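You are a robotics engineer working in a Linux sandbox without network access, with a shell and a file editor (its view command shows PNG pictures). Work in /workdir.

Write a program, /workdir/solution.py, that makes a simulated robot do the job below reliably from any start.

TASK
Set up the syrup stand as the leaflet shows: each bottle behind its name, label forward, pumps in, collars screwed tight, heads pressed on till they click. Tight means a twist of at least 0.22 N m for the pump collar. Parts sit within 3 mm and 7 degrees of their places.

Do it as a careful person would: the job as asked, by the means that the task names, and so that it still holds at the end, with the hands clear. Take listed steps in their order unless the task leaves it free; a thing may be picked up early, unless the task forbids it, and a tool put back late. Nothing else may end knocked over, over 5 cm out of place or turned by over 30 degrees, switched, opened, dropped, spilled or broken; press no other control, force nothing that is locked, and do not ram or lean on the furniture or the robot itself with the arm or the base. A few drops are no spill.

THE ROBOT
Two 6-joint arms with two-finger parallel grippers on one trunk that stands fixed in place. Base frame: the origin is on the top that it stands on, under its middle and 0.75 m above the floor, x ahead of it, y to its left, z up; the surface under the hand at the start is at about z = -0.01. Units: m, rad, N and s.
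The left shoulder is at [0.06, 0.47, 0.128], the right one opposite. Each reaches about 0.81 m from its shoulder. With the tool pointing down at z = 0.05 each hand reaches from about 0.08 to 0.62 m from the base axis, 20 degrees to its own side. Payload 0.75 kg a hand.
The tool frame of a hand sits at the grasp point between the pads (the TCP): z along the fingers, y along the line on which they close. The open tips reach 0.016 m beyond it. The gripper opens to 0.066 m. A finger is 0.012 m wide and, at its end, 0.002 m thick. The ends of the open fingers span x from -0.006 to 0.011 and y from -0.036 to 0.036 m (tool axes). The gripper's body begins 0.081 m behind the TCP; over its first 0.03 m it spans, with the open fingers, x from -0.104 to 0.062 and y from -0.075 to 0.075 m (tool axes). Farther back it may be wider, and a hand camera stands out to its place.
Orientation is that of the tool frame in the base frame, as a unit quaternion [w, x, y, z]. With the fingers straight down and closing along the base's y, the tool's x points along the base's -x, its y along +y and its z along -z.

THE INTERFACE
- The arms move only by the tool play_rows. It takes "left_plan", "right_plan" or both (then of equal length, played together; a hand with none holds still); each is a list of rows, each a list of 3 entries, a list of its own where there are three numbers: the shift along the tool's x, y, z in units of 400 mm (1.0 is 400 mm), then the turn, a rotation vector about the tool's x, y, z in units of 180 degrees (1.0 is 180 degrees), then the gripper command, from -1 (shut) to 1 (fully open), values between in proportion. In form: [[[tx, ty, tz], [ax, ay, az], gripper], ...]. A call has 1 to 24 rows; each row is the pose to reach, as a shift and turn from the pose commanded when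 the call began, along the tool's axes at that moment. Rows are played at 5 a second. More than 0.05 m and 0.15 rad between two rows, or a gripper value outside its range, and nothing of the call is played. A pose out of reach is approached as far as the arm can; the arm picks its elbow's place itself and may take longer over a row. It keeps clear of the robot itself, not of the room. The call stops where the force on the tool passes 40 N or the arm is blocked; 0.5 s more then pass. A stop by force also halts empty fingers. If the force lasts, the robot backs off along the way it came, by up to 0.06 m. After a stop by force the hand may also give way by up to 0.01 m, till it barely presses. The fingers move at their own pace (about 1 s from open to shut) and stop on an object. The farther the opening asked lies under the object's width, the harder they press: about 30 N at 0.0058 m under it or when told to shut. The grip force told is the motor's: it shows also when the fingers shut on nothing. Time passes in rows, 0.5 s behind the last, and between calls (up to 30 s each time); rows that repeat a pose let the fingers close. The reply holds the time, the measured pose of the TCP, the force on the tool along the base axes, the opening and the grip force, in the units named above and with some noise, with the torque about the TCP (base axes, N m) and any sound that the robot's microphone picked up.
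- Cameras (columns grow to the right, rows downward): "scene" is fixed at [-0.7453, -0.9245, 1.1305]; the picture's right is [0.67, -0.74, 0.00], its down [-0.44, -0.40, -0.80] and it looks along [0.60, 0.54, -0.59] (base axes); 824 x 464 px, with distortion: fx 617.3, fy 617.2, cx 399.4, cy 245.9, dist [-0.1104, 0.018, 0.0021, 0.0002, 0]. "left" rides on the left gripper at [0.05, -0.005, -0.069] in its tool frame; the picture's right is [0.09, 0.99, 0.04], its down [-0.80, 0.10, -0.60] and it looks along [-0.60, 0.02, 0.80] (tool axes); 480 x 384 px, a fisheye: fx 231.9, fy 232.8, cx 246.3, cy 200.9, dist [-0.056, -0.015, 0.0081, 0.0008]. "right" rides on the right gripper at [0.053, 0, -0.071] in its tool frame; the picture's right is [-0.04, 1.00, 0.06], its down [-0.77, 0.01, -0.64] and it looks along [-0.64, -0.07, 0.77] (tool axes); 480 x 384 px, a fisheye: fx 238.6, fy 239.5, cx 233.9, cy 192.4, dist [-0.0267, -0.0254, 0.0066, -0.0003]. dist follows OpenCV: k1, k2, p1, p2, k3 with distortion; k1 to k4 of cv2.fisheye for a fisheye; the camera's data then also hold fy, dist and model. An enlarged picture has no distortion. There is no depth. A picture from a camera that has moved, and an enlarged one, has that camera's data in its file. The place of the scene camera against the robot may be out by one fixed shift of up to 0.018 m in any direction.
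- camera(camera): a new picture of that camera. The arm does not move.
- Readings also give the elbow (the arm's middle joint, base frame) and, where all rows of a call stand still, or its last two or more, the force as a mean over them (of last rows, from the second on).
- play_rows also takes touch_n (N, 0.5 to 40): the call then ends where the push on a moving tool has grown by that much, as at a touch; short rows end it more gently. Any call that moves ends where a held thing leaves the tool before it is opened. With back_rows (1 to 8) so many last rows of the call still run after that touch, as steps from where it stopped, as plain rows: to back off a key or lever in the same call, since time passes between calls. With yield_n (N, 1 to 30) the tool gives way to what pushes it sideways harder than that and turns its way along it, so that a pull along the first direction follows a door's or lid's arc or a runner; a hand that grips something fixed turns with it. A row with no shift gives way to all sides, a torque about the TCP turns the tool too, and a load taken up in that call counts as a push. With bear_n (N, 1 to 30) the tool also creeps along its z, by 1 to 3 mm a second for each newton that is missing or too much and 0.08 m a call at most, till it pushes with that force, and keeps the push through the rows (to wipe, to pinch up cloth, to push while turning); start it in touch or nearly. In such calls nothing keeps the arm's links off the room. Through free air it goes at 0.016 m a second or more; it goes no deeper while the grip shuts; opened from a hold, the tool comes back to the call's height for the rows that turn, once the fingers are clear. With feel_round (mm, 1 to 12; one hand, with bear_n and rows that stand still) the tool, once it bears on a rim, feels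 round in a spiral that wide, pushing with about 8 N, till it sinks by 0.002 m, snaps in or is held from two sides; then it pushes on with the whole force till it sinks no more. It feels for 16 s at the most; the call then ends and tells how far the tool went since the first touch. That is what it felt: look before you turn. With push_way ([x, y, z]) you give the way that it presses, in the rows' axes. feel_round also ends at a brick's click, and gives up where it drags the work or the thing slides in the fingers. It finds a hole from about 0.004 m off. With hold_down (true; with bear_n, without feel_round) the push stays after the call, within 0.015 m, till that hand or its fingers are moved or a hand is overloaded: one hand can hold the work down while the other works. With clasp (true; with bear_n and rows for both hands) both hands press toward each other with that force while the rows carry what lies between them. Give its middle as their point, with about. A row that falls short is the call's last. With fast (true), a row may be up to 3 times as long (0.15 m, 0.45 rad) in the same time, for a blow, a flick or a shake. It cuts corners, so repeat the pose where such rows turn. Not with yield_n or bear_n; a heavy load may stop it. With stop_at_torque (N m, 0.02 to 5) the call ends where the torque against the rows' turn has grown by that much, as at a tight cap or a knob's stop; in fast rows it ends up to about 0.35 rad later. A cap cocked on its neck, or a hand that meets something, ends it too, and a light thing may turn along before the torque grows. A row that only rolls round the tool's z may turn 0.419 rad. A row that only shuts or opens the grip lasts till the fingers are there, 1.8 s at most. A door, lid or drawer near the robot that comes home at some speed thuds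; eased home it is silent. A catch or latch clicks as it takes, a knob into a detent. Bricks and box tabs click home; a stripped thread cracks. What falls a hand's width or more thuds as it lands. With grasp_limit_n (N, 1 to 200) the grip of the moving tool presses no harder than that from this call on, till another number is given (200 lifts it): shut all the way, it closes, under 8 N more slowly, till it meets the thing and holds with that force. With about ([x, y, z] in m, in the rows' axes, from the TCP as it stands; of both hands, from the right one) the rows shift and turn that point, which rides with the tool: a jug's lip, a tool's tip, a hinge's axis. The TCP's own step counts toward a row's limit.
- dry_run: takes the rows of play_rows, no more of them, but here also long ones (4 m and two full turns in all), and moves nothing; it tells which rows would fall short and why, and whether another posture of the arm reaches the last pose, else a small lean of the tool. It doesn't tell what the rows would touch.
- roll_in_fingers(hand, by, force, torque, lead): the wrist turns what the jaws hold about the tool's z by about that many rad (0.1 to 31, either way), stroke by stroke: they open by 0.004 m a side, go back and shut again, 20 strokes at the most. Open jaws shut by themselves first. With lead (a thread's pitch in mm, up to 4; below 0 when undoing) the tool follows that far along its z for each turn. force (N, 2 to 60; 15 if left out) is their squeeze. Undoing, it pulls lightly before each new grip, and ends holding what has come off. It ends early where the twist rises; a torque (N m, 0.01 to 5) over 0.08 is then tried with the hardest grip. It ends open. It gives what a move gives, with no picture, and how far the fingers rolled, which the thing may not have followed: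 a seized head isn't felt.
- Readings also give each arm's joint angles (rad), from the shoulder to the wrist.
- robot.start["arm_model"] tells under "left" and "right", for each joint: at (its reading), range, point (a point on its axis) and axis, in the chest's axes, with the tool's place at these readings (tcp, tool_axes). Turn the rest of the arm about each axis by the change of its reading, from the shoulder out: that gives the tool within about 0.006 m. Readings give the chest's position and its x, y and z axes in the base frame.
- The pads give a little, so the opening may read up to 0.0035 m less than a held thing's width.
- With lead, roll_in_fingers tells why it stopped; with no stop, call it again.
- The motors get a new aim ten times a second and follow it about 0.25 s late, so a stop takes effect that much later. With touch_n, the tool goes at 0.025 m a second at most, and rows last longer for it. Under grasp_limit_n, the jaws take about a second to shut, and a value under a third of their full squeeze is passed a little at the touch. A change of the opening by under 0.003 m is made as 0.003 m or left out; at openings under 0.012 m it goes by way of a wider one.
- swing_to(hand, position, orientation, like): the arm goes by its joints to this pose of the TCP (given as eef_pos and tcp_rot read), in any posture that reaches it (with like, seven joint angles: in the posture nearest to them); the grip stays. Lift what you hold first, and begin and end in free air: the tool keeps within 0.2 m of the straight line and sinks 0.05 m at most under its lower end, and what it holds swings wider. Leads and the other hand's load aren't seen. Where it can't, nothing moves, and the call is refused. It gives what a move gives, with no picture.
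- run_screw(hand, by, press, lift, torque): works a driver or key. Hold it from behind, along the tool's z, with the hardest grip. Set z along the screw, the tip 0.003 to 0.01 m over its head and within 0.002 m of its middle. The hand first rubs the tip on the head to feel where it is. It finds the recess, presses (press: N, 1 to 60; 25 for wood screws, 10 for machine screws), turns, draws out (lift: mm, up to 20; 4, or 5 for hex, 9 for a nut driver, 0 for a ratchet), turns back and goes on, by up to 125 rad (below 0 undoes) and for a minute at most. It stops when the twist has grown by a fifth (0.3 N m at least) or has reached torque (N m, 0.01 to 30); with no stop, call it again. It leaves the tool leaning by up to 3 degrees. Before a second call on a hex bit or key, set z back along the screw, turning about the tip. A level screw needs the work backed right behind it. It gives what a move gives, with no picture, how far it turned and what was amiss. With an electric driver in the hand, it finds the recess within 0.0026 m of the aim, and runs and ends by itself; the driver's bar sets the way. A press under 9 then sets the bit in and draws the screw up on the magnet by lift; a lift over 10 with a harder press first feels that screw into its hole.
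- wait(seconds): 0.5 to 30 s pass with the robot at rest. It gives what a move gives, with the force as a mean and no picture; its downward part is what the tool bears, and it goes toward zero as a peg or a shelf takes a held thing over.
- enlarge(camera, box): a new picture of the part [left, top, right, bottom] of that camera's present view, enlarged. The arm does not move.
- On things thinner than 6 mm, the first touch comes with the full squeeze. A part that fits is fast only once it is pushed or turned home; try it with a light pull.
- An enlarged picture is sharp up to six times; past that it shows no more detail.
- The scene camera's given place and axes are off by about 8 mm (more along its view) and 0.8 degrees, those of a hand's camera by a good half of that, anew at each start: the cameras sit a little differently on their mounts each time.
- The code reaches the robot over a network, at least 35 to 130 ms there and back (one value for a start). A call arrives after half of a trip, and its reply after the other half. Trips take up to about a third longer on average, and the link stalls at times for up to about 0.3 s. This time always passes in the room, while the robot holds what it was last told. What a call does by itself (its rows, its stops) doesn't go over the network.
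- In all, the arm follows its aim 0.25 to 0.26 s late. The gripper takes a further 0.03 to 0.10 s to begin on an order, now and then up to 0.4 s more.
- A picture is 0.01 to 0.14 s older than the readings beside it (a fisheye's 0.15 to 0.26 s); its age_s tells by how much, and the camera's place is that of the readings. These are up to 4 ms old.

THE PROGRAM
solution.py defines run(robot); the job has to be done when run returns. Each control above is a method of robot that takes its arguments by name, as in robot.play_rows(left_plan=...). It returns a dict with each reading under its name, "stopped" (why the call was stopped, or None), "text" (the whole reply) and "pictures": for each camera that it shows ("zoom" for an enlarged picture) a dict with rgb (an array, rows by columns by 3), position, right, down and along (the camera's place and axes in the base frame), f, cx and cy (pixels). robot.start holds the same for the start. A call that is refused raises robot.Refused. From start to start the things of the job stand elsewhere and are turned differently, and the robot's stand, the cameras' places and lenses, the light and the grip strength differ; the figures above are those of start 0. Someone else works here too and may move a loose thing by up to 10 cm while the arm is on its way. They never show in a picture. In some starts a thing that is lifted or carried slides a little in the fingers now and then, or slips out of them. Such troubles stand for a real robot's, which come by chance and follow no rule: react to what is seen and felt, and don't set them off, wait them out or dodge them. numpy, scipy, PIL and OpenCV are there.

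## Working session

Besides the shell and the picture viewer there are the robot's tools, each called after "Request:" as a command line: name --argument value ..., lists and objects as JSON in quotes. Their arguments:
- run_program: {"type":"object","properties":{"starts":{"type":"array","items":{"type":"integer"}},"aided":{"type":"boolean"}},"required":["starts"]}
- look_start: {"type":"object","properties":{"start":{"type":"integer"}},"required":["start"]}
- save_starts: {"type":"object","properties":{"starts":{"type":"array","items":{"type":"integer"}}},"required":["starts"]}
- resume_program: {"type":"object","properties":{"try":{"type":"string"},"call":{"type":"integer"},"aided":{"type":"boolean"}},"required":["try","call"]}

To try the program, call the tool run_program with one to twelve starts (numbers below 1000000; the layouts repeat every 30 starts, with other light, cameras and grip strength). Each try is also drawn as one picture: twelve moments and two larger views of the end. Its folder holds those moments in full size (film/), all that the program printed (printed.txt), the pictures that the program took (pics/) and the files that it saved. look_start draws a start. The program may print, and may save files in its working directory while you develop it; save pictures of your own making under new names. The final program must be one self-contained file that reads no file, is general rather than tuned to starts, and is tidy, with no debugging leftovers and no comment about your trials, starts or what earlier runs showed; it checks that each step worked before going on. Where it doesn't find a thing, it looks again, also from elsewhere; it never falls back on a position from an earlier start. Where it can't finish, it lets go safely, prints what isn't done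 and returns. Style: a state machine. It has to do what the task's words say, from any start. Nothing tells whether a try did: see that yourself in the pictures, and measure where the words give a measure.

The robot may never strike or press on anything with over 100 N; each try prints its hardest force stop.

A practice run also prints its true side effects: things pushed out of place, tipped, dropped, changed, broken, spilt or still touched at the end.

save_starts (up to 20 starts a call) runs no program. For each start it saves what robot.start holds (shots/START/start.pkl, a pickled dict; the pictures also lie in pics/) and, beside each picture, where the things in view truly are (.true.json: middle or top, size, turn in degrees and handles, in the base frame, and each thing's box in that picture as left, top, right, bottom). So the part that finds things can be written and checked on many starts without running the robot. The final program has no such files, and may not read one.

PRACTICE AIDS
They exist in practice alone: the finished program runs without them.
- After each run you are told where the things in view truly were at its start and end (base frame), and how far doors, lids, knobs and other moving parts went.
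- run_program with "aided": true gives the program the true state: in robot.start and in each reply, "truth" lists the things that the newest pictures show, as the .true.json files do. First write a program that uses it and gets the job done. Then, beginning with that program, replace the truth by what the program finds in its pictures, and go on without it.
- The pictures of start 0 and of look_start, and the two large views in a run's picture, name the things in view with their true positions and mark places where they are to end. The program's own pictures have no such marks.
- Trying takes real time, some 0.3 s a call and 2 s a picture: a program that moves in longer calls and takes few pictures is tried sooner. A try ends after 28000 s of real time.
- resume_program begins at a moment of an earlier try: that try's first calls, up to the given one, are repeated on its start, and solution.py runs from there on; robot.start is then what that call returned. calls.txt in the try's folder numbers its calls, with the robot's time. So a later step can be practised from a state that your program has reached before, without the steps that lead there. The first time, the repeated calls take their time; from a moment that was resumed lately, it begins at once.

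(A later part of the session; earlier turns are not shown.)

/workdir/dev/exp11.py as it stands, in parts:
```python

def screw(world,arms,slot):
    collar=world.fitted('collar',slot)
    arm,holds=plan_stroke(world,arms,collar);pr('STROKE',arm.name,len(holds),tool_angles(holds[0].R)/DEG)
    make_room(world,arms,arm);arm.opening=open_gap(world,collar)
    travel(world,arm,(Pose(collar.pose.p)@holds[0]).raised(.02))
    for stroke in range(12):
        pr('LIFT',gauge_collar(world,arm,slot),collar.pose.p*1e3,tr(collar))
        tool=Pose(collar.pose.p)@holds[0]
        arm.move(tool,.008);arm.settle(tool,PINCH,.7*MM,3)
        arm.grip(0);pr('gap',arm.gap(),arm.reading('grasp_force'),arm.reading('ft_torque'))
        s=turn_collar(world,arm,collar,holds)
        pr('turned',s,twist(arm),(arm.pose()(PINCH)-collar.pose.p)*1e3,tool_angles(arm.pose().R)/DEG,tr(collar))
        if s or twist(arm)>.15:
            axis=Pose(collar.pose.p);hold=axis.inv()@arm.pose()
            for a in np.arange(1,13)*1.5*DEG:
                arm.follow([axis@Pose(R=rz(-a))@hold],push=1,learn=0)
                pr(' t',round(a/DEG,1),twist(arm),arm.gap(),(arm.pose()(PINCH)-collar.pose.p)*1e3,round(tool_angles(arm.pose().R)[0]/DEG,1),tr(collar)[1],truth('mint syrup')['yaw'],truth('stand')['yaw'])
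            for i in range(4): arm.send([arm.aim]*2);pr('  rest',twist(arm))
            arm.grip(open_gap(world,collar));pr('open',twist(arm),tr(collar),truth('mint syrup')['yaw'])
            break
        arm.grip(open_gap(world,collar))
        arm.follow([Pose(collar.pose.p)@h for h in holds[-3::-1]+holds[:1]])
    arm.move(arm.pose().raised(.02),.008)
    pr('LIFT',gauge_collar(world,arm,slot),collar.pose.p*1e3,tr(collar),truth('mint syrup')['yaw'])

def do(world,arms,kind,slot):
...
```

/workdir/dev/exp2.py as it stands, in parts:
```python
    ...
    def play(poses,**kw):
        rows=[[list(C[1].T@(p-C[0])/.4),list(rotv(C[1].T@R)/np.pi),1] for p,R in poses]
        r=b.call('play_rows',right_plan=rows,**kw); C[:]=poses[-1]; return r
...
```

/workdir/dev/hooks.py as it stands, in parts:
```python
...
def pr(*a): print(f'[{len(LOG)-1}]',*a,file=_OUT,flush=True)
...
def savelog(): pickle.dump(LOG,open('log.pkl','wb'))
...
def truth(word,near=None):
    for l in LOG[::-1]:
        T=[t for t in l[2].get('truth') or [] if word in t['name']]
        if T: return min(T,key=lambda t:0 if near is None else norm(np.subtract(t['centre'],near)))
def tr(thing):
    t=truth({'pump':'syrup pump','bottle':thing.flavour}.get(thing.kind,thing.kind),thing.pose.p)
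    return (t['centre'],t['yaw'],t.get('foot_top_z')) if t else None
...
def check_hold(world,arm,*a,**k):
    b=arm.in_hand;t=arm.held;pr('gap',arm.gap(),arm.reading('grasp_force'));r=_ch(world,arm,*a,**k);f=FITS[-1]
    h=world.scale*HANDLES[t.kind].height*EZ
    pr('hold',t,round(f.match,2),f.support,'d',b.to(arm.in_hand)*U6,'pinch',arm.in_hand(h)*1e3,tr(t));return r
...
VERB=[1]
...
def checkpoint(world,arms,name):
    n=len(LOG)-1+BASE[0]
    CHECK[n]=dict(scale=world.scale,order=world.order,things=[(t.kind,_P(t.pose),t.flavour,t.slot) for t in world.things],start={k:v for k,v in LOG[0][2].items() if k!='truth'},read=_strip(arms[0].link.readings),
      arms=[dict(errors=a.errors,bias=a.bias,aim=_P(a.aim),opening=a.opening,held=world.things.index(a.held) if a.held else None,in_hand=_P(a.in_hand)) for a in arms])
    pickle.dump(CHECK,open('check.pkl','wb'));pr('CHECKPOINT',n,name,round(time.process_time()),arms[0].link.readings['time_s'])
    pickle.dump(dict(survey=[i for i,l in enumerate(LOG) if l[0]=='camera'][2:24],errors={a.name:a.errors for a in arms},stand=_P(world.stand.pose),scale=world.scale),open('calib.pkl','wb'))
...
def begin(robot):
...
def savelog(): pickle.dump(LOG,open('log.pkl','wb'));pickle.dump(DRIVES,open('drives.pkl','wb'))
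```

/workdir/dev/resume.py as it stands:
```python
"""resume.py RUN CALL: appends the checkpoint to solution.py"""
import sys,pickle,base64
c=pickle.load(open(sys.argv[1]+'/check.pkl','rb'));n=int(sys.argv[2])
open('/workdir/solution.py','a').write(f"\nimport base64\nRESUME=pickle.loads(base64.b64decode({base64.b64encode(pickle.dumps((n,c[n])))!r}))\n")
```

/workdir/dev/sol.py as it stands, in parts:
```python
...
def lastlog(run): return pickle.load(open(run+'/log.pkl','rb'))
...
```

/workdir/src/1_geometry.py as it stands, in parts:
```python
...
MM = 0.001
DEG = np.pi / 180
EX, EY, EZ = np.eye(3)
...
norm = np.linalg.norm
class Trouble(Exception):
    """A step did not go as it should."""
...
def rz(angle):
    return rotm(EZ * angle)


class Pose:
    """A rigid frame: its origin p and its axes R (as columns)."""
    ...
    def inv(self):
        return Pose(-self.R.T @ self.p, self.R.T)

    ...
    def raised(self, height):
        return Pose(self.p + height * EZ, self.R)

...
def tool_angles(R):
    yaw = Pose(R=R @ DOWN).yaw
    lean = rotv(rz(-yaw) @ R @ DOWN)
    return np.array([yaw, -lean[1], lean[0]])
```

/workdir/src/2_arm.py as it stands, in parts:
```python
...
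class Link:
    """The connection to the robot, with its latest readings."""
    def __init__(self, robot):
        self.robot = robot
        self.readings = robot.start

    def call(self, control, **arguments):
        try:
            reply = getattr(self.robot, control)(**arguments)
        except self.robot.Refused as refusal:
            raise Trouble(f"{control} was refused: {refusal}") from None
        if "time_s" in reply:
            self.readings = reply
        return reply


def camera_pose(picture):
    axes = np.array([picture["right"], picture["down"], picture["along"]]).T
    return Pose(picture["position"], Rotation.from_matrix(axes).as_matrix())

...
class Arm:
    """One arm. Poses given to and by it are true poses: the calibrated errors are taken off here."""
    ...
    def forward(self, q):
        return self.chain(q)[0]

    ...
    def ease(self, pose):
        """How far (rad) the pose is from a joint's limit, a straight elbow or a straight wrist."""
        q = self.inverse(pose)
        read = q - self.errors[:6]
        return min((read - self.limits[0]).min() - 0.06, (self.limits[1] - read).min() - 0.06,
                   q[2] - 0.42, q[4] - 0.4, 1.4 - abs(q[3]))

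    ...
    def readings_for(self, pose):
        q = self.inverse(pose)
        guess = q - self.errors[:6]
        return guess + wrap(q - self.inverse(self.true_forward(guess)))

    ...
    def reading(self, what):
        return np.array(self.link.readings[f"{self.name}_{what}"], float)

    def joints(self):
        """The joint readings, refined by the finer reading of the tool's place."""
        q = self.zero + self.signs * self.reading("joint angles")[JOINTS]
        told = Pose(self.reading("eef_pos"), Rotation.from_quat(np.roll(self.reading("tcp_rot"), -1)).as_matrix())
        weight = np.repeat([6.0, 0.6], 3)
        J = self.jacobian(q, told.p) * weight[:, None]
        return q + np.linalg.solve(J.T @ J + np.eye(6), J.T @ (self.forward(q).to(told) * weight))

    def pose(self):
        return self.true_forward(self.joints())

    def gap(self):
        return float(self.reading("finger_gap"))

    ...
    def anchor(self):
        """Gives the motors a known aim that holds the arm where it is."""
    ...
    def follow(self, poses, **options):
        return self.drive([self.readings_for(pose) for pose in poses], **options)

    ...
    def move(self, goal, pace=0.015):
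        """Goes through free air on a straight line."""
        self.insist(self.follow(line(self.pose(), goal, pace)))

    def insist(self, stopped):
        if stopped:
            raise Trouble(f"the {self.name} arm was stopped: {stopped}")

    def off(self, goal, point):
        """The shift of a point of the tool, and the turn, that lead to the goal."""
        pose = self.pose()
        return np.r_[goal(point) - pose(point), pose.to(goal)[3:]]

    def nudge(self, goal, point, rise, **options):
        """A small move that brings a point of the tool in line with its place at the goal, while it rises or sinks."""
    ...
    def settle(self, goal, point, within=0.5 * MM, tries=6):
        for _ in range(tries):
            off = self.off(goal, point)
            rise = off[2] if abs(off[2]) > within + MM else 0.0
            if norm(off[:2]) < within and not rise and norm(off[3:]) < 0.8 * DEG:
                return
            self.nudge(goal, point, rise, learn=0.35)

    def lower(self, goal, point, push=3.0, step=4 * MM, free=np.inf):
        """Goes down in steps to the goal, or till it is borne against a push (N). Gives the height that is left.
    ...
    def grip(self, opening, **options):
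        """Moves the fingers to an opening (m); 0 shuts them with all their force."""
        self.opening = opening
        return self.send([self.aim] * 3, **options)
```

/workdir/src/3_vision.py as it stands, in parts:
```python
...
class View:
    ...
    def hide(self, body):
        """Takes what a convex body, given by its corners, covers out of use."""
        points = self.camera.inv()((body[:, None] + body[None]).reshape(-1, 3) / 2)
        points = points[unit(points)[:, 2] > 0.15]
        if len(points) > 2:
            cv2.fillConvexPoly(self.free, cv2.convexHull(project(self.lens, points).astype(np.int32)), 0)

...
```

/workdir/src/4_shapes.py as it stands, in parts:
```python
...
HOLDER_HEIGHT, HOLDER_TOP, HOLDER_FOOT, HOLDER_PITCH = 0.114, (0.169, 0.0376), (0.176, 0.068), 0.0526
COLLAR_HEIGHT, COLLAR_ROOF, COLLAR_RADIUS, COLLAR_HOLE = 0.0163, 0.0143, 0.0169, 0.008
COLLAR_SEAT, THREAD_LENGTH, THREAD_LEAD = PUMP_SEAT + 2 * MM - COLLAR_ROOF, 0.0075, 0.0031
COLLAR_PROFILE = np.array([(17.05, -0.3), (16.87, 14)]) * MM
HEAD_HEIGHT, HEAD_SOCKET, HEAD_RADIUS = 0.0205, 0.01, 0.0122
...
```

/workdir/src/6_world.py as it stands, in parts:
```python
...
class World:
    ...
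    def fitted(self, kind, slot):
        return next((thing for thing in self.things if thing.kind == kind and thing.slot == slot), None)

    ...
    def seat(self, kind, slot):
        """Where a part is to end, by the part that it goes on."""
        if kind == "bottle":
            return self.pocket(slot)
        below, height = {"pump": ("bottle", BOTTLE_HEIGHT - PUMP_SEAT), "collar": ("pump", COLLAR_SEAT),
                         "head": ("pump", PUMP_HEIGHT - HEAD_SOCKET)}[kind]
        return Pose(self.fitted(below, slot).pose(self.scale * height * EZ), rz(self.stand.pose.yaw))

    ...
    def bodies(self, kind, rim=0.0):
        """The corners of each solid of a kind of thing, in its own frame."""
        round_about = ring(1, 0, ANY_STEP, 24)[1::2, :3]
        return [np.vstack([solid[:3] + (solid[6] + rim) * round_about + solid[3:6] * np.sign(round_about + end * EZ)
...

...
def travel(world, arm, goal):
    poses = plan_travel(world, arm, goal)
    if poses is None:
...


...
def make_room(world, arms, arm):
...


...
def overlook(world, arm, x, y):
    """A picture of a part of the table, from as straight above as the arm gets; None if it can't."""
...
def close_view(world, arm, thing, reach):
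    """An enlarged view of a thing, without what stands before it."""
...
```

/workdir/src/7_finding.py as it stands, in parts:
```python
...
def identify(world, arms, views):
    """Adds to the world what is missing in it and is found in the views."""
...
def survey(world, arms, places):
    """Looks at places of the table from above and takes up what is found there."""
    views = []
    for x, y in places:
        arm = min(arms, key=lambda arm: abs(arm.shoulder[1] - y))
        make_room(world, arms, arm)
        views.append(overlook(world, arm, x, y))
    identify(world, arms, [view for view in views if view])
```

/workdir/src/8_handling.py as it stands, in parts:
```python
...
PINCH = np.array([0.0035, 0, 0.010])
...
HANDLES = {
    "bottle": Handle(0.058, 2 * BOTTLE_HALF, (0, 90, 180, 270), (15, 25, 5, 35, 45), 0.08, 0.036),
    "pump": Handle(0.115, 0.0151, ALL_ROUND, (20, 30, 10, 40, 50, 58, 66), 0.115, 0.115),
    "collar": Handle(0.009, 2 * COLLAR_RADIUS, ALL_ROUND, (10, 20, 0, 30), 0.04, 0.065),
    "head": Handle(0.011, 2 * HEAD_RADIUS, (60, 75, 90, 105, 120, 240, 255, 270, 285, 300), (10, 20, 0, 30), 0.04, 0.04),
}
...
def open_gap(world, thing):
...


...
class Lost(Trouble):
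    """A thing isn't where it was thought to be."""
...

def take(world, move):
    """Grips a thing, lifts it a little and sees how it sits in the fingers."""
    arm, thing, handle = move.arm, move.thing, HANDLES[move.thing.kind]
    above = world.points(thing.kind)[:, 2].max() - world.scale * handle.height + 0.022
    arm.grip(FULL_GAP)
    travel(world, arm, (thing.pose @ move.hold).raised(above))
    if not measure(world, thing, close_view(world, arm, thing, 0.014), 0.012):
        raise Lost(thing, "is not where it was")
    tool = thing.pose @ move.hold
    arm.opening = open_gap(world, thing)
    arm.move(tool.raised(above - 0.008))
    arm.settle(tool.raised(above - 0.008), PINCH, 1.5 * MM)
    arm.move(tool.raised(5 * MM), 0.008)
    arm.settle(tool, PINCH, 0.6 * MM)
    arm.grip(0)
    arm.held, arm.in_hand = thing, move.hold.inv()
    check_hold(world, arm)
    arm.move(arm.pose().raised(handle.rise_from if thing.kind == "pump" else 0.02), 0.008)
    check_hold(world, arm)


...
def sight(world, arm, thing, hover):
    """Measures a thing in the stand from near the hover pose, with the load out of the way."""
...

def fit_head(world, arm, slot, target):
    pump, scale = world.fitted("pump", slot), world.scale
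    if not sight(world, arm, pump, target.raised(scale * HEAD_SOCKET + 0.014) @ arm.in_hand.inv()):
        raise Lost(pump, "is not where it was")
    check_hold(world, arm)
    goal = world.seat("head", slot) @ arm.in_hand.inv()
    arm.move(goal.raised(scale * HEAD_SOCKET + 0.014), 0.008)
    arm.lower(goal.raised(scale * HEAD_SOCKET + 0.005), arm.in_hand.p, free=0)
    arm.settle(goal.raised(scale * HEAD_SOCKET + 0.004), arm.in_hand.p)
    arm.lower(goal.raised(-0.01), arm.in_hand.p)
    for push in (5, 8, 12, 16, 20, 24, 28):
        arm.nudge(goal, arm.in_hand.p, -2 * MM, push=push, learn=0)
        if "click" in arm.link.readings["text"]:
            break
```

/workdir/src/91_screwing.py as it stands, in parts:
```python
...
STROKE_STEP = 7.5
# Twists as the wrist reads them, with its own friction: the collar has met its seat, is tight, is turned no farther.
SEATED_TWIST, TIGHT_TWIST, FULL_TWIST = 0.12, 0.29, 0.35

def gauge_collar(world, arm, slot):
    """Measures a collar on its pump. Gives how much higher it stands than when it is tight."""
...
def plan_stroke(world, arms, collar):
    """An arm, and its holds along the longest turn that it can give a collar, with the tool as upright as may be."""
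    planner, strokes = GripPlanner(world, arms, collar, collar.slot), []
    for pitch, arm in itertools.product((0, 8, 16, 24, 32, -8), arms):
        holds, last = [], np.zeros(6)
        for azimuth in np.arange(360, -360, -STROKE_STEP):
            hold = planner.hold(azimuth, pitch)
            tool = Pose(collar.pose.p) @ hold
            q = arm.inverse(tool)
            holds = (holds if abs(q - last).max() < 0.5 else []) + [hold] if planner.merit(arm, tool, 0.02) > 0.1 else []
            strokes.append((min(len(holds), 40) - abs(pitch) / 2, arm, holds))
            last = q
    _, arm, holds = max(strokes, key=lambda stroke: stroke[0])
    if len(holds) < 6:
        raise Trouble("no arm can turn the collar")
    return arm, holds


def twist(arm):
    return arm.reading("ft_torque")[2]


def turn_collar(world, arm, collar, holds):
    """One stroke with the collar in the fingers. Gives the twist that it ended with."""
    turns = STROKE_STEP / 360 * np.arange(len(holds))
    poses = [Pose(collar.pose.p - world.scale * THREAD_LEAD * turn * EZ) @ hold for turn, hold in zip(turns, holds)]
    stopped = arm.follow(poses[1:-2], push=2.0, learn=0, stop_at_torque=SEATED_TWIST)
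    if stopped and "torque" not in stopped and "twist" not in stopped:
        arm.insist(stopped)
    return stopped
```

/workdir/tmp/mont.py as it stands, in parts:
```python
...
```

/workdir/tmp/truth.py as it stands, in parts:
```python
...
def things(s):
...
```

```bash
cd /workdir && cat > dev/exp12.py <<'E'

def run(robot):
    link,arms,world=begin(robot)
    try:
        for a in arms: a.anchor()
        VERB[0]=0;slot=2
        collar=world.fitted('collar',slot)
        arm,holds=plan_stroke(world,arms,collar)
        for first,dz,dx in ((0,0,0),(2,-3,0),(4,0,1.5)):
            pr('LIFT',gauge_collar(world,arm,slot),collar.pose.p*1e3,tr(collar))
            axis=Pose(collar.pose.p).raised(dz*MM);hold=holds[first]@Pose(dx*MM*EX);tool=axis@hold
            arm.move(tool,.008);arm.settle(tool,PINCH,.5*MM,4)
            arm.grip(0);pr('gap',arm.gap(),arm.reading('grasp_force'),arm.reading('ft_torque'));close_view(world,arm,collar,.01)
            R=[]
            for a in np.arange(1,25)*2*DEG:
                goal=axis@Pose(R=rz(-a))@hold
                s=arm.follow([goal],learn=0);o=arm.pose().inv()(axis.p)*1e3
                R.append((tool_angles(arm.pose().R)[0]/DEG,twist(arm)*100,arm.gap()*1e4,o[0]*10,o[1]*10,tr(collar)[1],truth('mint syrup')['yaw'],arm.reading('grasp_force')))
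                if s or abs(o[0]-3)>5.5: break
            for r in np.array(R).T: pr(r.round().astype(int))
            close_view(world,arm,collar,.01)
            arm.anchor();arm.grip(open_gap(world,collar))
    except Trouble as e: pr('TROUBLE',e);print(e)
    finally: savelog()
E
./mk dev/hooks.py dev/exp12.py && python3 dev/resume.py runs/025_start0 417
```

```text
1774 solution.py
```

Request:
resume_program --try "025_start0" --call 417 --aided true

```text
start 0: the program ran to its end; ended at 757 s after 104 calls; force stops 0; side effects: the hand isn't clear of sy bottle2; picture: runs/026_start0/film.png
truly, at the start (base frame, m): vanilla syrup bottle middle [0.169, 0.133, 0.046], turned -138.0 degrees; syrup pump middle [0.334, -0.319, 0.071], turned -47.0 degrees; cherry syrup bottle middle [0.423, 0.297, 0.046], turned 12.0 degrees; syrup pump middle [0.376, -0.348, 0.071], turned 18.0 degrees; mint syrup bottle middle [0.455, 0.148, 0.046], turned -90.0 degrees; syrup pump middle [0.417, -0.377, 0.071], turned -29.0 degrees; pump collar middle [0.313, 0.175, -0.002], turned -119.0 degrees; pump head middle [0.271, -0.2, 0.0], turned 152.0 degrees; pump collar middle [0.248, 0.109, -0.002], turned -18.0 degrees; pump head middle [0.188, -0.111, 0.0], turned -100.0 degrees; pump collar middle [0.236, 0.015, -0.002], turned -126.0 degrees; pump head middle [0.152, -0.163, 0.0], turned -98.0 degrees; pump holder middle [0.376, -0.348, 0.046], turned -35.0 degrees; syrup stand middle [0.357, -0.042, 0.005], turned -102.0 degrees; syrup stand leaflet middle [0.562, -0.066, 0.123], turned -100.0 degrees; wooden hopper lid middle [0.377, 0.405, 0.0], turned -111.0 degrees
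truly, at the end (base frame, m): vanilla syrup bottle middle [0.382, 0.031, 0.056], turned -102.0 degrees; syrup pump middle [0.333, -0.319, 0.071], turned -48.0 degrees; cherry syrup bottle middle [0.366, -0.044, 0.056], turned -102.0 degrees; syrup pump middle [0.367, -0.043, 0.082], turned -142.0 degrees; mint syrup bottle middle [0.349, -0.118, 0.056], turned -106.0 degrees; syrup pump middle [0.349, -0.118, 0.082], turned -105.0 degrees; pump collar middle [0.313, 0.175, -0.002], turned -119.0 degrees; pump head middle [0.271, -0.2, 0.0], turned 152.0 degrees; pump collar middle [0.248, 0.109, -0.002], turned -18.0 degrees; pump head middle [0.188, -0.111, 0.0], turned -100.0 degrees; pump collar middle [0.349, -0.118, 0.109], turned -48.0 degrees; pump head middle [0.152, -0.163, 0.0], turned -98.0 degrees; syrup stand middle [0.357, -0.042, 0.005], turned -102.0 degrees; syrup stand leaflet middle [0.562, -0.066, 0.123], turned -100.0 degrees; pump holder middle [0.374, -0.348, 0.046], turned -35.0 degrees; copper grounds spout middle [0.296, 0.534, 0.009], turned -136.0 degrees
```

```bash
cd /workdir && cat runs/026_start0/out.txt | ./sq 260
```

```text
[3] measure pump True .73 75 d [.42 -.79 -1.7 -.34 -.13 -.] at [351.56 -120.64 13.13] -102.5 ([.349, -.118, .082], -101.0, [.012, .153])
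[3] LIFT .0014582596072331142 [351.28 -119.94 102.83] ([.349, -.118, .109], -32.0, [.101, .117])
[9] gap .0316 29.3 [.07 .03 -.02]
[34] [-143 -144 -146 -148 -150 -151 -153 -155 -158 -160 -162 -164 -167 -169 -172 -173 -175 -176 -178 -179 180 178 175 173]
[34] [24 29 32 39 53 49 46 41 44 38 29 28 22 18 8 16 29 29 44 56 55 54 52 46]
[34] [316 316 316 316 316 316 319 319 322 322 322 322 319 319 316 313 313 313 313 313 313 313 316 319]
[34] [30 31 33 36 35 33 38 39 41 42 41 48 45 45 51 48 47 47 51 55 58 59 64 73]
[34] [2 2 3 3 4 5 5 5 4 4 5 3 6 6 4 6 7 5 4 6 7 7 7 7]
[34] [-32 -34 -35 -37 -39 -40 -40 -40 -41 -41 -41 -41 -41 -41 -41 -41 -41 -41 -42 -42 -42 -43 -43 -43]
[34] [-106 -106 -106 -106 -106 -106 -106 -106 -106 -106 -106 -106 -106 -106 -106 -106 -106 -106 -106 -106 -106 -106 -106 -106]
[34] [30 30 30 30 29 30 30 30 29 30 30 30 30 30 30 30 30 30 30 30 30 30 30 30]
[38] measure pump True .81 85 d [-.11 .59 .57 .24 .09 .] at [351.45 -120.06 13.7] -102.5 ([.349, -.118, .082], -103.0, [.012, .153])
[38] LIFT .0012152163393609283 [351.2 -119.78 103.12] ([.349, -.118, .109], -43.0, [.101, .117])
[41] gap .0319 30.1 [-.06 .12 .]
[66] [-158 -159 -161 -163 -165 -168 -170 -172 -175 -176 -177 -179 180 178 177 174 172 170 167 165 163 161 158 156]
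[66] [26 48 43 33 34 30 23 18 11 20 30 44 50 57 63 52 47 46 41 36 26 29 20 22]
[66] [319 319 322 322 322 322 319 319 316 313 313 313 313 313 316 316 319 319 322 322 322 322 319 319]
[66] [35 35 37 39 38 38 40 42 43 43 42 44 42 46 43 45 43 45 48 49 45 45 42 42]
[66] [1 1 3 3 4 4 4 5 4 3 4 4 4 5 5 6 4 4 3 3 4 4 2 3]
[66] [-43 -44 -44 -44 -44 -44 -44 -44 -44 -44 -44 -44 -44 -45 -45 -45 -45 -46 -46 -46 -46 -46 -46 -46]
[66] [-106 -106 -106 -106 -106 -106 -106 -106 -106 -106 -106 -106 -106 -106 -106 -106 -106 -106 -106 -106 -106 -106 -106 -106]
[66] [30 30 30 29 30 30 30 30 30 30 30 30 30 30 30 30 30 30 30 30 30 30 30 30]
[70] measure pump True .86 91 d [.06 .18 -.07 .09 -.03 .] at [351.51 -119.88 13.63] -102.5 ([.349, -.118, .082], -104.0, [.012, .153])
[70] LIFT .0012152163393609283 [351.36 -119.82 103.09] ([.349, -.118, .109], -46.0, [.101, .117])
[76] gap .0319 30.5 [-.13 .02 .01]
[101] [-173 -175 -177 -178 -180 179 177 176 173 171 168 166 164 162 159 157 155 152 151 150 148 147 145 144]
[101] [15 19 15 26 36 43 56 62 56 51 42 40 36 29 25 27 17 13 23 31 35 48 57 64]
[101] [319 316 316 313 313 313 313 313 316 319 319 322 322 322 322 319 319 316 313 313 313 313 313 313]
[101] [22 24 23 25 25 21 21 23 24 26 23 22 26 34 35 37 32 36 35 35 35 34 33 33]
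[101] [5 5 5 5 5 6 6 6 5 6 5 4 5 3 3 4 3 3 2 3 2 2 4 4]
[101] [-46 -46 -46 -46 -46 -46 -46 -46 -47 -47 -47 -47 -47 -47 -47 -47 -47 -47 -47 -47 -47 -47 -48 -48]
[101] [-106 -106 -106 -106 -106 -106 -106 -106 -106 -106 -106 -106 -106 -106 -106 -106 -106 -106 -106 -106 -106 -106 -106 -106]
[101] [30 30 30 30 30 30 30 30 29 31 30 30 30 30 30 30 30 30 30 30 30 30 30 30]
```

```bash
cd /workdir
python3 - <<'E'
p='src/4_shapes.py';s=open(p).read()
s=s.replace('0.0163, 0.0143, 0.0169, 0.008','0.0163, 0.013, 0.0169, 0.008').replace('0.0075, 0.0031','0.007, 0.003')
open(p,'w').write(s)

p='src/91_screwing.py';s=open(p).read()
a=s.index('def twist(arm)')
s=s[:a]+'''def twist(arm):
    """The torque about the upright, by the last joint alone, which has the least friction."""
    axis = arm.forward(arm.joints()).R[:, 2]
    return arm.reading("ft_torque") @ axis / axis[2]


def run_collar_down(world, arm, axis, holds):
    """One stroke with the collar in the fingers. Whether it has met its seat."""
    sinking = world.scale * THREAD_LEAD * STROKE_STEP / 360
    poses = [axis.raised(-number * sinking) @ hold for number, hold in enumerate(holds)]
    stopped = arm.follow(poses[1:], push=2.0, learn=0, stop_at_torque=SEATED_TWIST)
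    if stopped and "torque" in stopped:
        return True
    arm.insist(stopped)
    return twist(arm) > SEATED_TWIST


def tighten(arm, axis):
    """Turns a seated collar on in small steps, then its bottle back to the middle of its play. Whether it got tight."""
    hold = axis.inv() @ arm.pose()
    for turned in axis.turned(-np.arange(1, 25) * 1.5 * DEG):
        if arm.ease(turned @ hold) < 0:
            break
        arm.insist(arm.follow([turned @ hold], learn=0))
        if twist(arm) > TIGHT_TWIST:
            arm.insist(arm.follow([pose @ hold for pose in turned.turned(np.array([1.5, 3, 4.5]) * DEG)], learn=0))
            return True
    return False


def screw_collar(world, arms, slot):
    """Turns a collar down stroke by stroke till it is tight."""
    collar = world.fitted("collar", slot)
    arm, holds = plan_stroke(world, arms, collar)
    make_room(world, arms, arm)
    arm.opening = open_gap(world, collar)
    travel(world, arm, Pose(collar.pose.p).raised(0.02) @ holds[0])
    if gauge_collar(world, arm, slot) > THREAD_LENGTH + 5 * MM:
        raise Misplaced(collar, "stands too high")
    for _ in range(4 + int(4 * 360 / STROKE_STEP / len(holds))):
        axis = Pose(collar.pose.p)
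        arm.move(axis @ holds[0], 0.008)
        arm.settle(axis @ holds[0], PINCH, 0.7 * MM, 3)
        arm.grip(0)
        if abs(arm.gap() - world.scale * HANDLES["collar"].width) > 3 * MM:
            raise Trouble("the fingers don't close on the collar")
        tight = run_collar_down(world, arm, axis, holds) and tighten(arm, axis)
        arm.grip(open_gap(world, collar))
        reached = min(range(len(holds)), key=lambda number: norm(arm.readings_for(axis @ holds[number]) - arm.joints()))
        arm.insist(arm.follow([axis @ hold for hold in holds[reached::-1] + holds[:1]]))
        if gauge_collar(world, arm, slot) < 2 * MM and tight:
            return arm.move(arm.pose().raised(0.02), 0.008)
        if tight:
            break
    raise Trouble("the collar doesn't run down its thread")
'''
s=s.replace('''# Twists as the wrist reads them, with its own friction: the collar has met its seat, is tight, is turned no farther.
SEATED_TWIST, TIGHT_TWIST, FULL_TWIST = 0.12, 0.29, 0.35''','''# Twists as the wrist reads them, with its own friction: the collar has met its seat; it is tight, with a margin.
SEATED_TWIST, TIGHT_TWIST = 0.12, 0.36''')
s=s.replace('strokes.append((min(len(holds), 40) - abs(pitch) / 2, arm, holds))','strokes.append((min(len(holds), 44) - abs(pitch) / 2, arm, holds))')
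open(p,'w').write(s)

p='src/8_handling.py';s=open(p).read()
s=s.replace('''def take(world, move):''','''class Misplaced(Lost):
    """A thing is in sight, but doesn't sit as it should."""


def take(world, move):''')
a=s.index('def fit_head(')
s=s[:a]+'''def press(arm, goal, point, pushes):
    """Pushes down ever harder. Whether a click is heard."""
    for push in pushes:
        arm.nudge(goal, point, -MM, push=push, learn=0)
        if arm.link.heard("click") or arm.off(goal, point)[2] > 3 * MM:
            break
    return arm.link.heard("click")


def fit_head(world, arm, slot, target):
    pump, scale = world.fitted("pump", slot), world.scale
    if not sight(world, arm, pump, target.raised(scale * HEAD_SOCKET + 0.014) @ arm.in_hand.inv()):
        raise Lost(pump, "is not where it was")
    check_hold(world, arm)
    goal = world.seat("head", slot) @ arm.in_hand.inv()
    arm.move(goal.raised(scale * HEAD_SOCKET + 0.014), 0.008)
    arm.lower(goal.raised(scale * HEAD_SOCKET + 0.005), arm.in_hand.p, free=0)
    arm.settle(goal.raised(scale * HEAD_SOCKET + 0.004), arm.in_hand.p)
    arm.link.sounds = ""
    arm.lower(goal.raised(-0.01), arm.in_hand.p, step=2 * MM)
    close_view(world, arm, arm.held, 0.01)
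    press(arm, goal.raised(-0.01), arm.in_hand.p, (4, 6, 8, 10, 12, 14, 16, 18, 20))
    close_view(world, arm, arm.held, 0.01)
'''
open(p,'w').write(s)

p='src/2_arm.py';s=open(p).read()
s=s.replace('''        self.readings = robot.start

''','''        self.readings, self.sounds = robot.start, ""

''',1)
s=s.replace('''            self.readings = reply
        return reply
''','''            self.readings = reply
            self.sounds += "".join(line for line in reply["text"].splitlines() if "click" in line)
        return reply

    def heard(self, sound):
        return sound in self.sounds
''',1)
open(p,'w').write(s)

p='src/7_finding.py';s=open(p).read()
s=s.replace('''        views.append(overlook(world, arm, x, y))
    identify(world, arms, [view for view in views if view])''','''        views += filter(None, [overlook(world, arm, x, y)])
    for view, thing in itertools.product(views, world.things):
        for body in world.bodies(thing.kind) if thing.slot is not None else []:
            view.hide(thing.pose(body))
    if views:
        identify(world, arms, views)''')
open(p,'w').write(s)

p='dev/exp11.py';s=open(p).read()
s=s[s.index('def do('):].replace('screw(world','screw_collar(world')
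a=s.index('        VERB[0]=0\n        let_go');b=s.index('    except Trouble as e: pr(\'TROUBLE')
s='\n'+s[:a]+'''        try: do(world,arms,'head',2)
        except Lost as e:
            pr('LOST',e);world.things.remove(e.thing);survey(world,arms,[e.thing.pose.p[:2]]);pr([str(t) for t in world.things]);checkpoint(world,arms,'found')
            do(world,arms,'head',2)
'''+s[b:]
open(p,'w').write(s)
E
./mk dev/hooks.py dev/exp11.py && python3 dev/resume.py runs/025_start0 417
```

```text
1839 solution.py
```

Request:
resume_program --try "025_start0" --call 417 --aided true

```text
start 0: the program ran to its end; ended at 749 s after 60 calls; force stops 0; side effects: the hand isn't clear of sy head0; picture: runs/027_start0/film.png
truly, at the start (base frame, m): vanilla syrup bottle middle [0.169, 0.133, 0.046], turned -138.0 degrees; syrup pump middle [0.334, -0.319, 0.071], turned -47.0 degrees; cherry syrup bottle middle [0.423, 0.297, 0.046], turned 12.0 degrees; syrup pump middle [0.376, -0.348, 0.071], turned 18.0 degrees; mint syrup bottle middle [0.455, 0.148, 0.046], turned -90.0 degrees; syrup pump middle [0.417, -0.377, 0.071], turned -29.0 degrees; pump collar middle [0.313, 0.175, -0.002], turned -119.0 degrees; pump head middle [0.271, -0.2, 0.0], turned 152.0 degrees; pump collar middle [0.248, 0.109, -0.002], turned -18.0 degrees; pump head middle [0.188, -0.111, 0.0], turned -100.0 degrees; pump collar middle [0.236, 0.015, -0.002], turned -126.0 degrees; pump head middle [0.152, -0.163, 0.0], turned -98.0 degrees; pump holder middle [0.376, -0.348, 0.046], turned -35.0 degrees; syrup stand middle [0.357, -0.042, 0.005], turned -102.0 degrees; syrup stand leaflet middle [0.562, -0.066, 0.123], turned -100.0 degrees; wooden hopper lid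 middle [0.377, 0.405, 0.0], turned -111.0 degrees
truly, at the end (base frame, m): vanilla syrup bottle middle [0.382, 0.031, 0.056], turned -102.0 degrees; syrup pump middle [0.333, -0.319, 0.071], turned -48.0 degrees; cherry syrup bottle middle [0.366, -0.044, 0.056], turned -102.0 degrees; syrup pump middle [0.367, -0.043, 0.082], turned -142.0 degrees; mint syrup bottle middle [0.349, -0.117, 0.056], turned -105.0 degrees; syrup pump middle [0.35, -0.118, 0.082], turned -100.0 degrees; pump collar middle [0.313, 0.175, -0.002], turned -119.0 degrees; pump head middle [0.336, -0.115, 0.153], turned -103.0 degrees; pump collar middle [0.248, 0.109, -0.002], turned -18.0 degrees; pump head middle [0.188, -0.111, 0.0], turned -100.0 degrees; pump collar middle [0.349, -0.117, 0.109], turned -31.0 degrees; pump head middle [0.09, -0.117, 0.0], turned -98.0 degrees; syrup stand middle [0.357, -0.042, 0.005], turned -102.0 degrees; syrup stand leaflet middle [0.562, -0.066, 0.123], turned -100.0 degrees; pump holder middle [0.374, -0.348, 0.046], turned -35.0 degrees; copper grounds spout middle [0.296, 0.534, 0.009], turned -136.0 degrees
```

```bash
cd /workdir && cat runs/027_start0/out.txt | ./sq 200
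```

```text
[2] MOVE head 2 True 1.02 right [-38. 9.84 -.1] -42.11952716792802
[7] measure head False .0 0 d [11.14 -2.57 . -.01 -.19 8.] at [178.63 -168.91 -11.22] -90.0 ([.188, -.111, .0], -100.0, [-.01, .01])
[7] LOST the head is not where it was
[12] measure head True .88 74 d [1. 1.61 -1.8 -.13 -.08 -1.87] at [105. -120.39 -11.48] -97.9 ([.09, -.117, .0], -98.0, [-.01, .01])
[12] ['stand', 'vanilla bottle', 'cherry bottle', 'mint bottle', 'collar', 'collar', 'collar', 'head', 'head', 'holder', 'pump', 'pump', 'pump', 'head']
[12] CHECKPOINT 429 found 3 691.9
[12] MOVE head 2 True 1.02 right [-88.2 10.04 .08] 17.880472832071973
[16] measure head True .95 74 d [.12 -.75 .41 -.08 -.01 -.15] at [266.99 -213.9 -10.15] 151.7 ([.271, -.2, .0], 152.0, [-.01, .01])
[20] gap .022 30.2
[21] hold head .98 56 d [-.46 .19 .28 .13 -1.52 .13] pinch [3.32 .21 10.23] ([.272, -.199, .0], 152.0, [-.01, .01])
[22] gap .022 30.0
[23] hold head 1.0 55 d [.13 -.06 -.02 -.04 1.09 -.2] pinch [3.25 .15 10.24] ([.271, -.201, .018], 152.0, [.008, .029])
[26] measure pump True .87 85 d [.84 .95 -.02 . -.67 -.] at [351.98 -118.9 14.82] -102.5 ([.349, -.118, .082], -101.0, [.012, .153])
[26] gap .022 29.7
[27] hold head .93 51 d [.11 . -.1 .04 .22 -.1] pinch [3.32 .16 10.15] ([.349, -.111, .204], -101.0, [.191, .217])
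[54] TEXT play_rows None ['heard: snap']
[60] measure head False .5 39 d [3.03 2.47 3.11 .19 -.05 -.63] at [353.06 -117.63 137.9] -102.9 ([.336, -.115, .153], -103.0, [.143, .163])
[60] rel [-.91 .11 -10.91 -.14 -. -.13]
[60] CHECKPOINT 477 head 4 749.2
```

```bash
cd /workdir && cat > tmp/h1.py <<'E'
import sys;sys.path.insert(0,'/workdir/dev')
from sol import *
run=sys.argv[1];a,b=map(int,sys.argv[2:4])
L=lastlog(run);C=pickle.load(open(run+'/check.pkl','rb'));c=C[max(C)]
link=Link(types.SimpleNamespace(start=c['start'],Refused=Exception));A={h:Arm(link,h) for h in('left','right')}
for x,d in zip(A.values(),c['arms']): x.errors=d['errors']
D={d['n']:d for d in pickle.load(open(run+'/drives.pkl','rb'))}
for n in range(a,min(b,len(L))):
    k,kw,r=L[n]
    if 'time_s' not in r: print(n,k);continue
    h='left' if 'left_plan' in kw or kw.get('hand')=='left' else 'right';link.readings=r;arm=A[h]
    T=[t for t in r.get('truth') or [] if len(sys.argv)>4 and sys.argv[4] in t['name']]
    t=min(T,key=lambda t:norm(t['centre']-arm.pose().p)) if T else None
    print(n,h[0],D.get(n,{}).get('push'),(arm.pose()(PINCH)*1e3).round(1),(tool_angles(arm.pose().R)/DEG).round(1),arm.reading('contact_force').round().astype(int),arm.gap(),t and (t['centre'],t['yaw'],t['tilt']),[l for l in r['text'].split('\n') if 'heard' in l or 'stopped in' in l] or '')
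E
python3 tmp/h1.py runs/027_start0 28 61 head | ./sq; python3 tmp/mont.py tmp/a.png 5 300 $(ls runs/027_start0/pics/*zoom.png | sort -V | tail -5)
```

```text
28 r .0 [350.9 -118.8 181.7] [17.9 10.4 .2] [1 1 2] .022 ([.336, -.114, .18], -102.0, 0) 
29 r .0 [349.2 -119. 178.] [17.6 10. .4] [1 1 3] .022 ([.335, -.114, .176], -102.0, 1) 
30 r .0 [349.4 -119.7 174.6] [17.5 9.9 .3] [0 1 3] .022 ([.335, -.115, .173], -102.0, 1) 
31 r .0 [350. -119.7 171.7] [17.5 9.9 .3] [0 1 2] .022 ([.335, -.115, .17], -102.0, 1) 
32 r .0 [349.8 -120. 171.2] [17.9 9.8 .2] [0 0 1] .022 ([.335, -.115, .169], -102.0, 1) 
33 r .0 [350.6 -119.7 171.1] [18. 10. .2] [0 0 1] .022 ([.336, -.115, .169], -102.0, 0) 
34 r .0 [350.1 -119.2 170.9] [17.9 9.9 .4] [-1 -1 0] .022 ([.335, -.115, .169], -102.0, 1) 
35 r .0 [350.1 -120. 168.7] [17.7 9.9 .3] [0 -1 2] .022 ([.335, -.115, .167], -102.0, 1) 
36 r .0 [350. -119.8 167.2] [17.5 9.9 .4] [0 1 3] .022 ([.335, -.115, .166], -102.0, 1) 
37 r .0 [350.1 -119.6 165.2] [17.6 9.9 .4] [1 0 3] .022 ([.335, -.115, .164], -102.0, 1) 
38 r .0 [350.5 -119.7 163.5] [17.5 10.1 .3] [1 2 4] .022 ([.336, -.115, .162], -102.0, 1) 
39 r .0 [350.4 -119.6 162.4] [17.6 10.1 .4] [2 1 7] .022 ([.336, -.115, .161], -102.0, 1) 
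40 r .0 [350.7 -119.5 161.9] [17.6 10.2 .4] [1 1 7] .022 ([.336, -.115, .16], -102.0, 1) 
41 r 1.5 [350.5 -119.6 160.9] [17.6 10.2 .4] [1 2 8] .022 ([.336, -.115, .159], -102.0, 1) 
42 r .0 [350.6 -119.5 160.9] [17.6 10.2 .4] [0 1 8] .022 ([.336, -.115, .159], -102.0, 1) 
43 r 1.5 [350.9 -119.6 160.1] [17.6 10.3 .4] [2 2 10] .022 ([.336, -.115, .158], -102.0, 1) 
44 r .0 [350.8 -119.6 160.] [17.6 10.3 .4] [0 -2 8] .022 ([.336, -.115, .158], -102.0, 1) 
45 r 1.5 [351.1 -119.2 159.9] [17.6 10.4 .5] [3 3 12] .022 ([.336, -.114, .158], -102.0, 1) 
46 r 3.0 [351.2 -118.9 159.9] [17.6 10.5 .5] [2 2 13] .022 ([.336, -.114, .158], -102.0, 1) 
47 enlarge
48 r 4 [350.8 -119.7 159.7] [17.6 10.3 .4] [0 1 6] .022 ([.336, -.115, .158], -102.0, 1) 
49 r 6 [350.8 -119.9 159.7] [17.6 10.2 .4] [1 0 8] .022 ([.336, -.115, .158], -102.0, 1) 
50 r 8 [351. -119.7 159.6] [17.6 10.4 .5] [3 2 13] .022 ([.336, -.115, .158], -102.0, 1) 
51 r 10 [350.8 -119.9 159.6] [17.6 10.4 .5] [1 0 11] .022 ([.336, -.115, .158], -102.0, 1) 
52 r 12 [350.8 -119.9 159.3] [17.6 10.4 .5] [2 1 14] .022 ([.336, -.115, .157], -102.0, 1) 
53 r 14 [350.8 -120. 158.7] [17.5 10.4 .5] [2 2 17] .022 ([.336, -.115, .157], -102.0, 1) 
54 r 16 [350.5 -119.9 154.7] [17.6 10.2 .4] [3 3 15] .022 ([.336, -.115, .154], -103.0, 1) ['heard: snap']
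55 r 18 [350.6 -120.1 151.8] [17.6 10. .3] [2 3 19] .0223 ([.336, -.115, .153], -103.0, 0) 
56 r 20 [349.9 -120.3 145.6] [17.6 9.7 .] [4 4 19] .0211 ([.336, -.115, .153], -103.0, 0) 
57 enlarge
58 r None [345.6 -123.7 129.2] [18. 7.4 -1.3] [2 1 1] .0418 ([.336, -.115, .153], -103.0, 0) 
59 r .0 [349.9 -121.2 173.4] [17.6 9.4 -.5] [1 0 -4] .0418 ([.336, -.115, .153], -103.0, 0) 
60 enlarge
```

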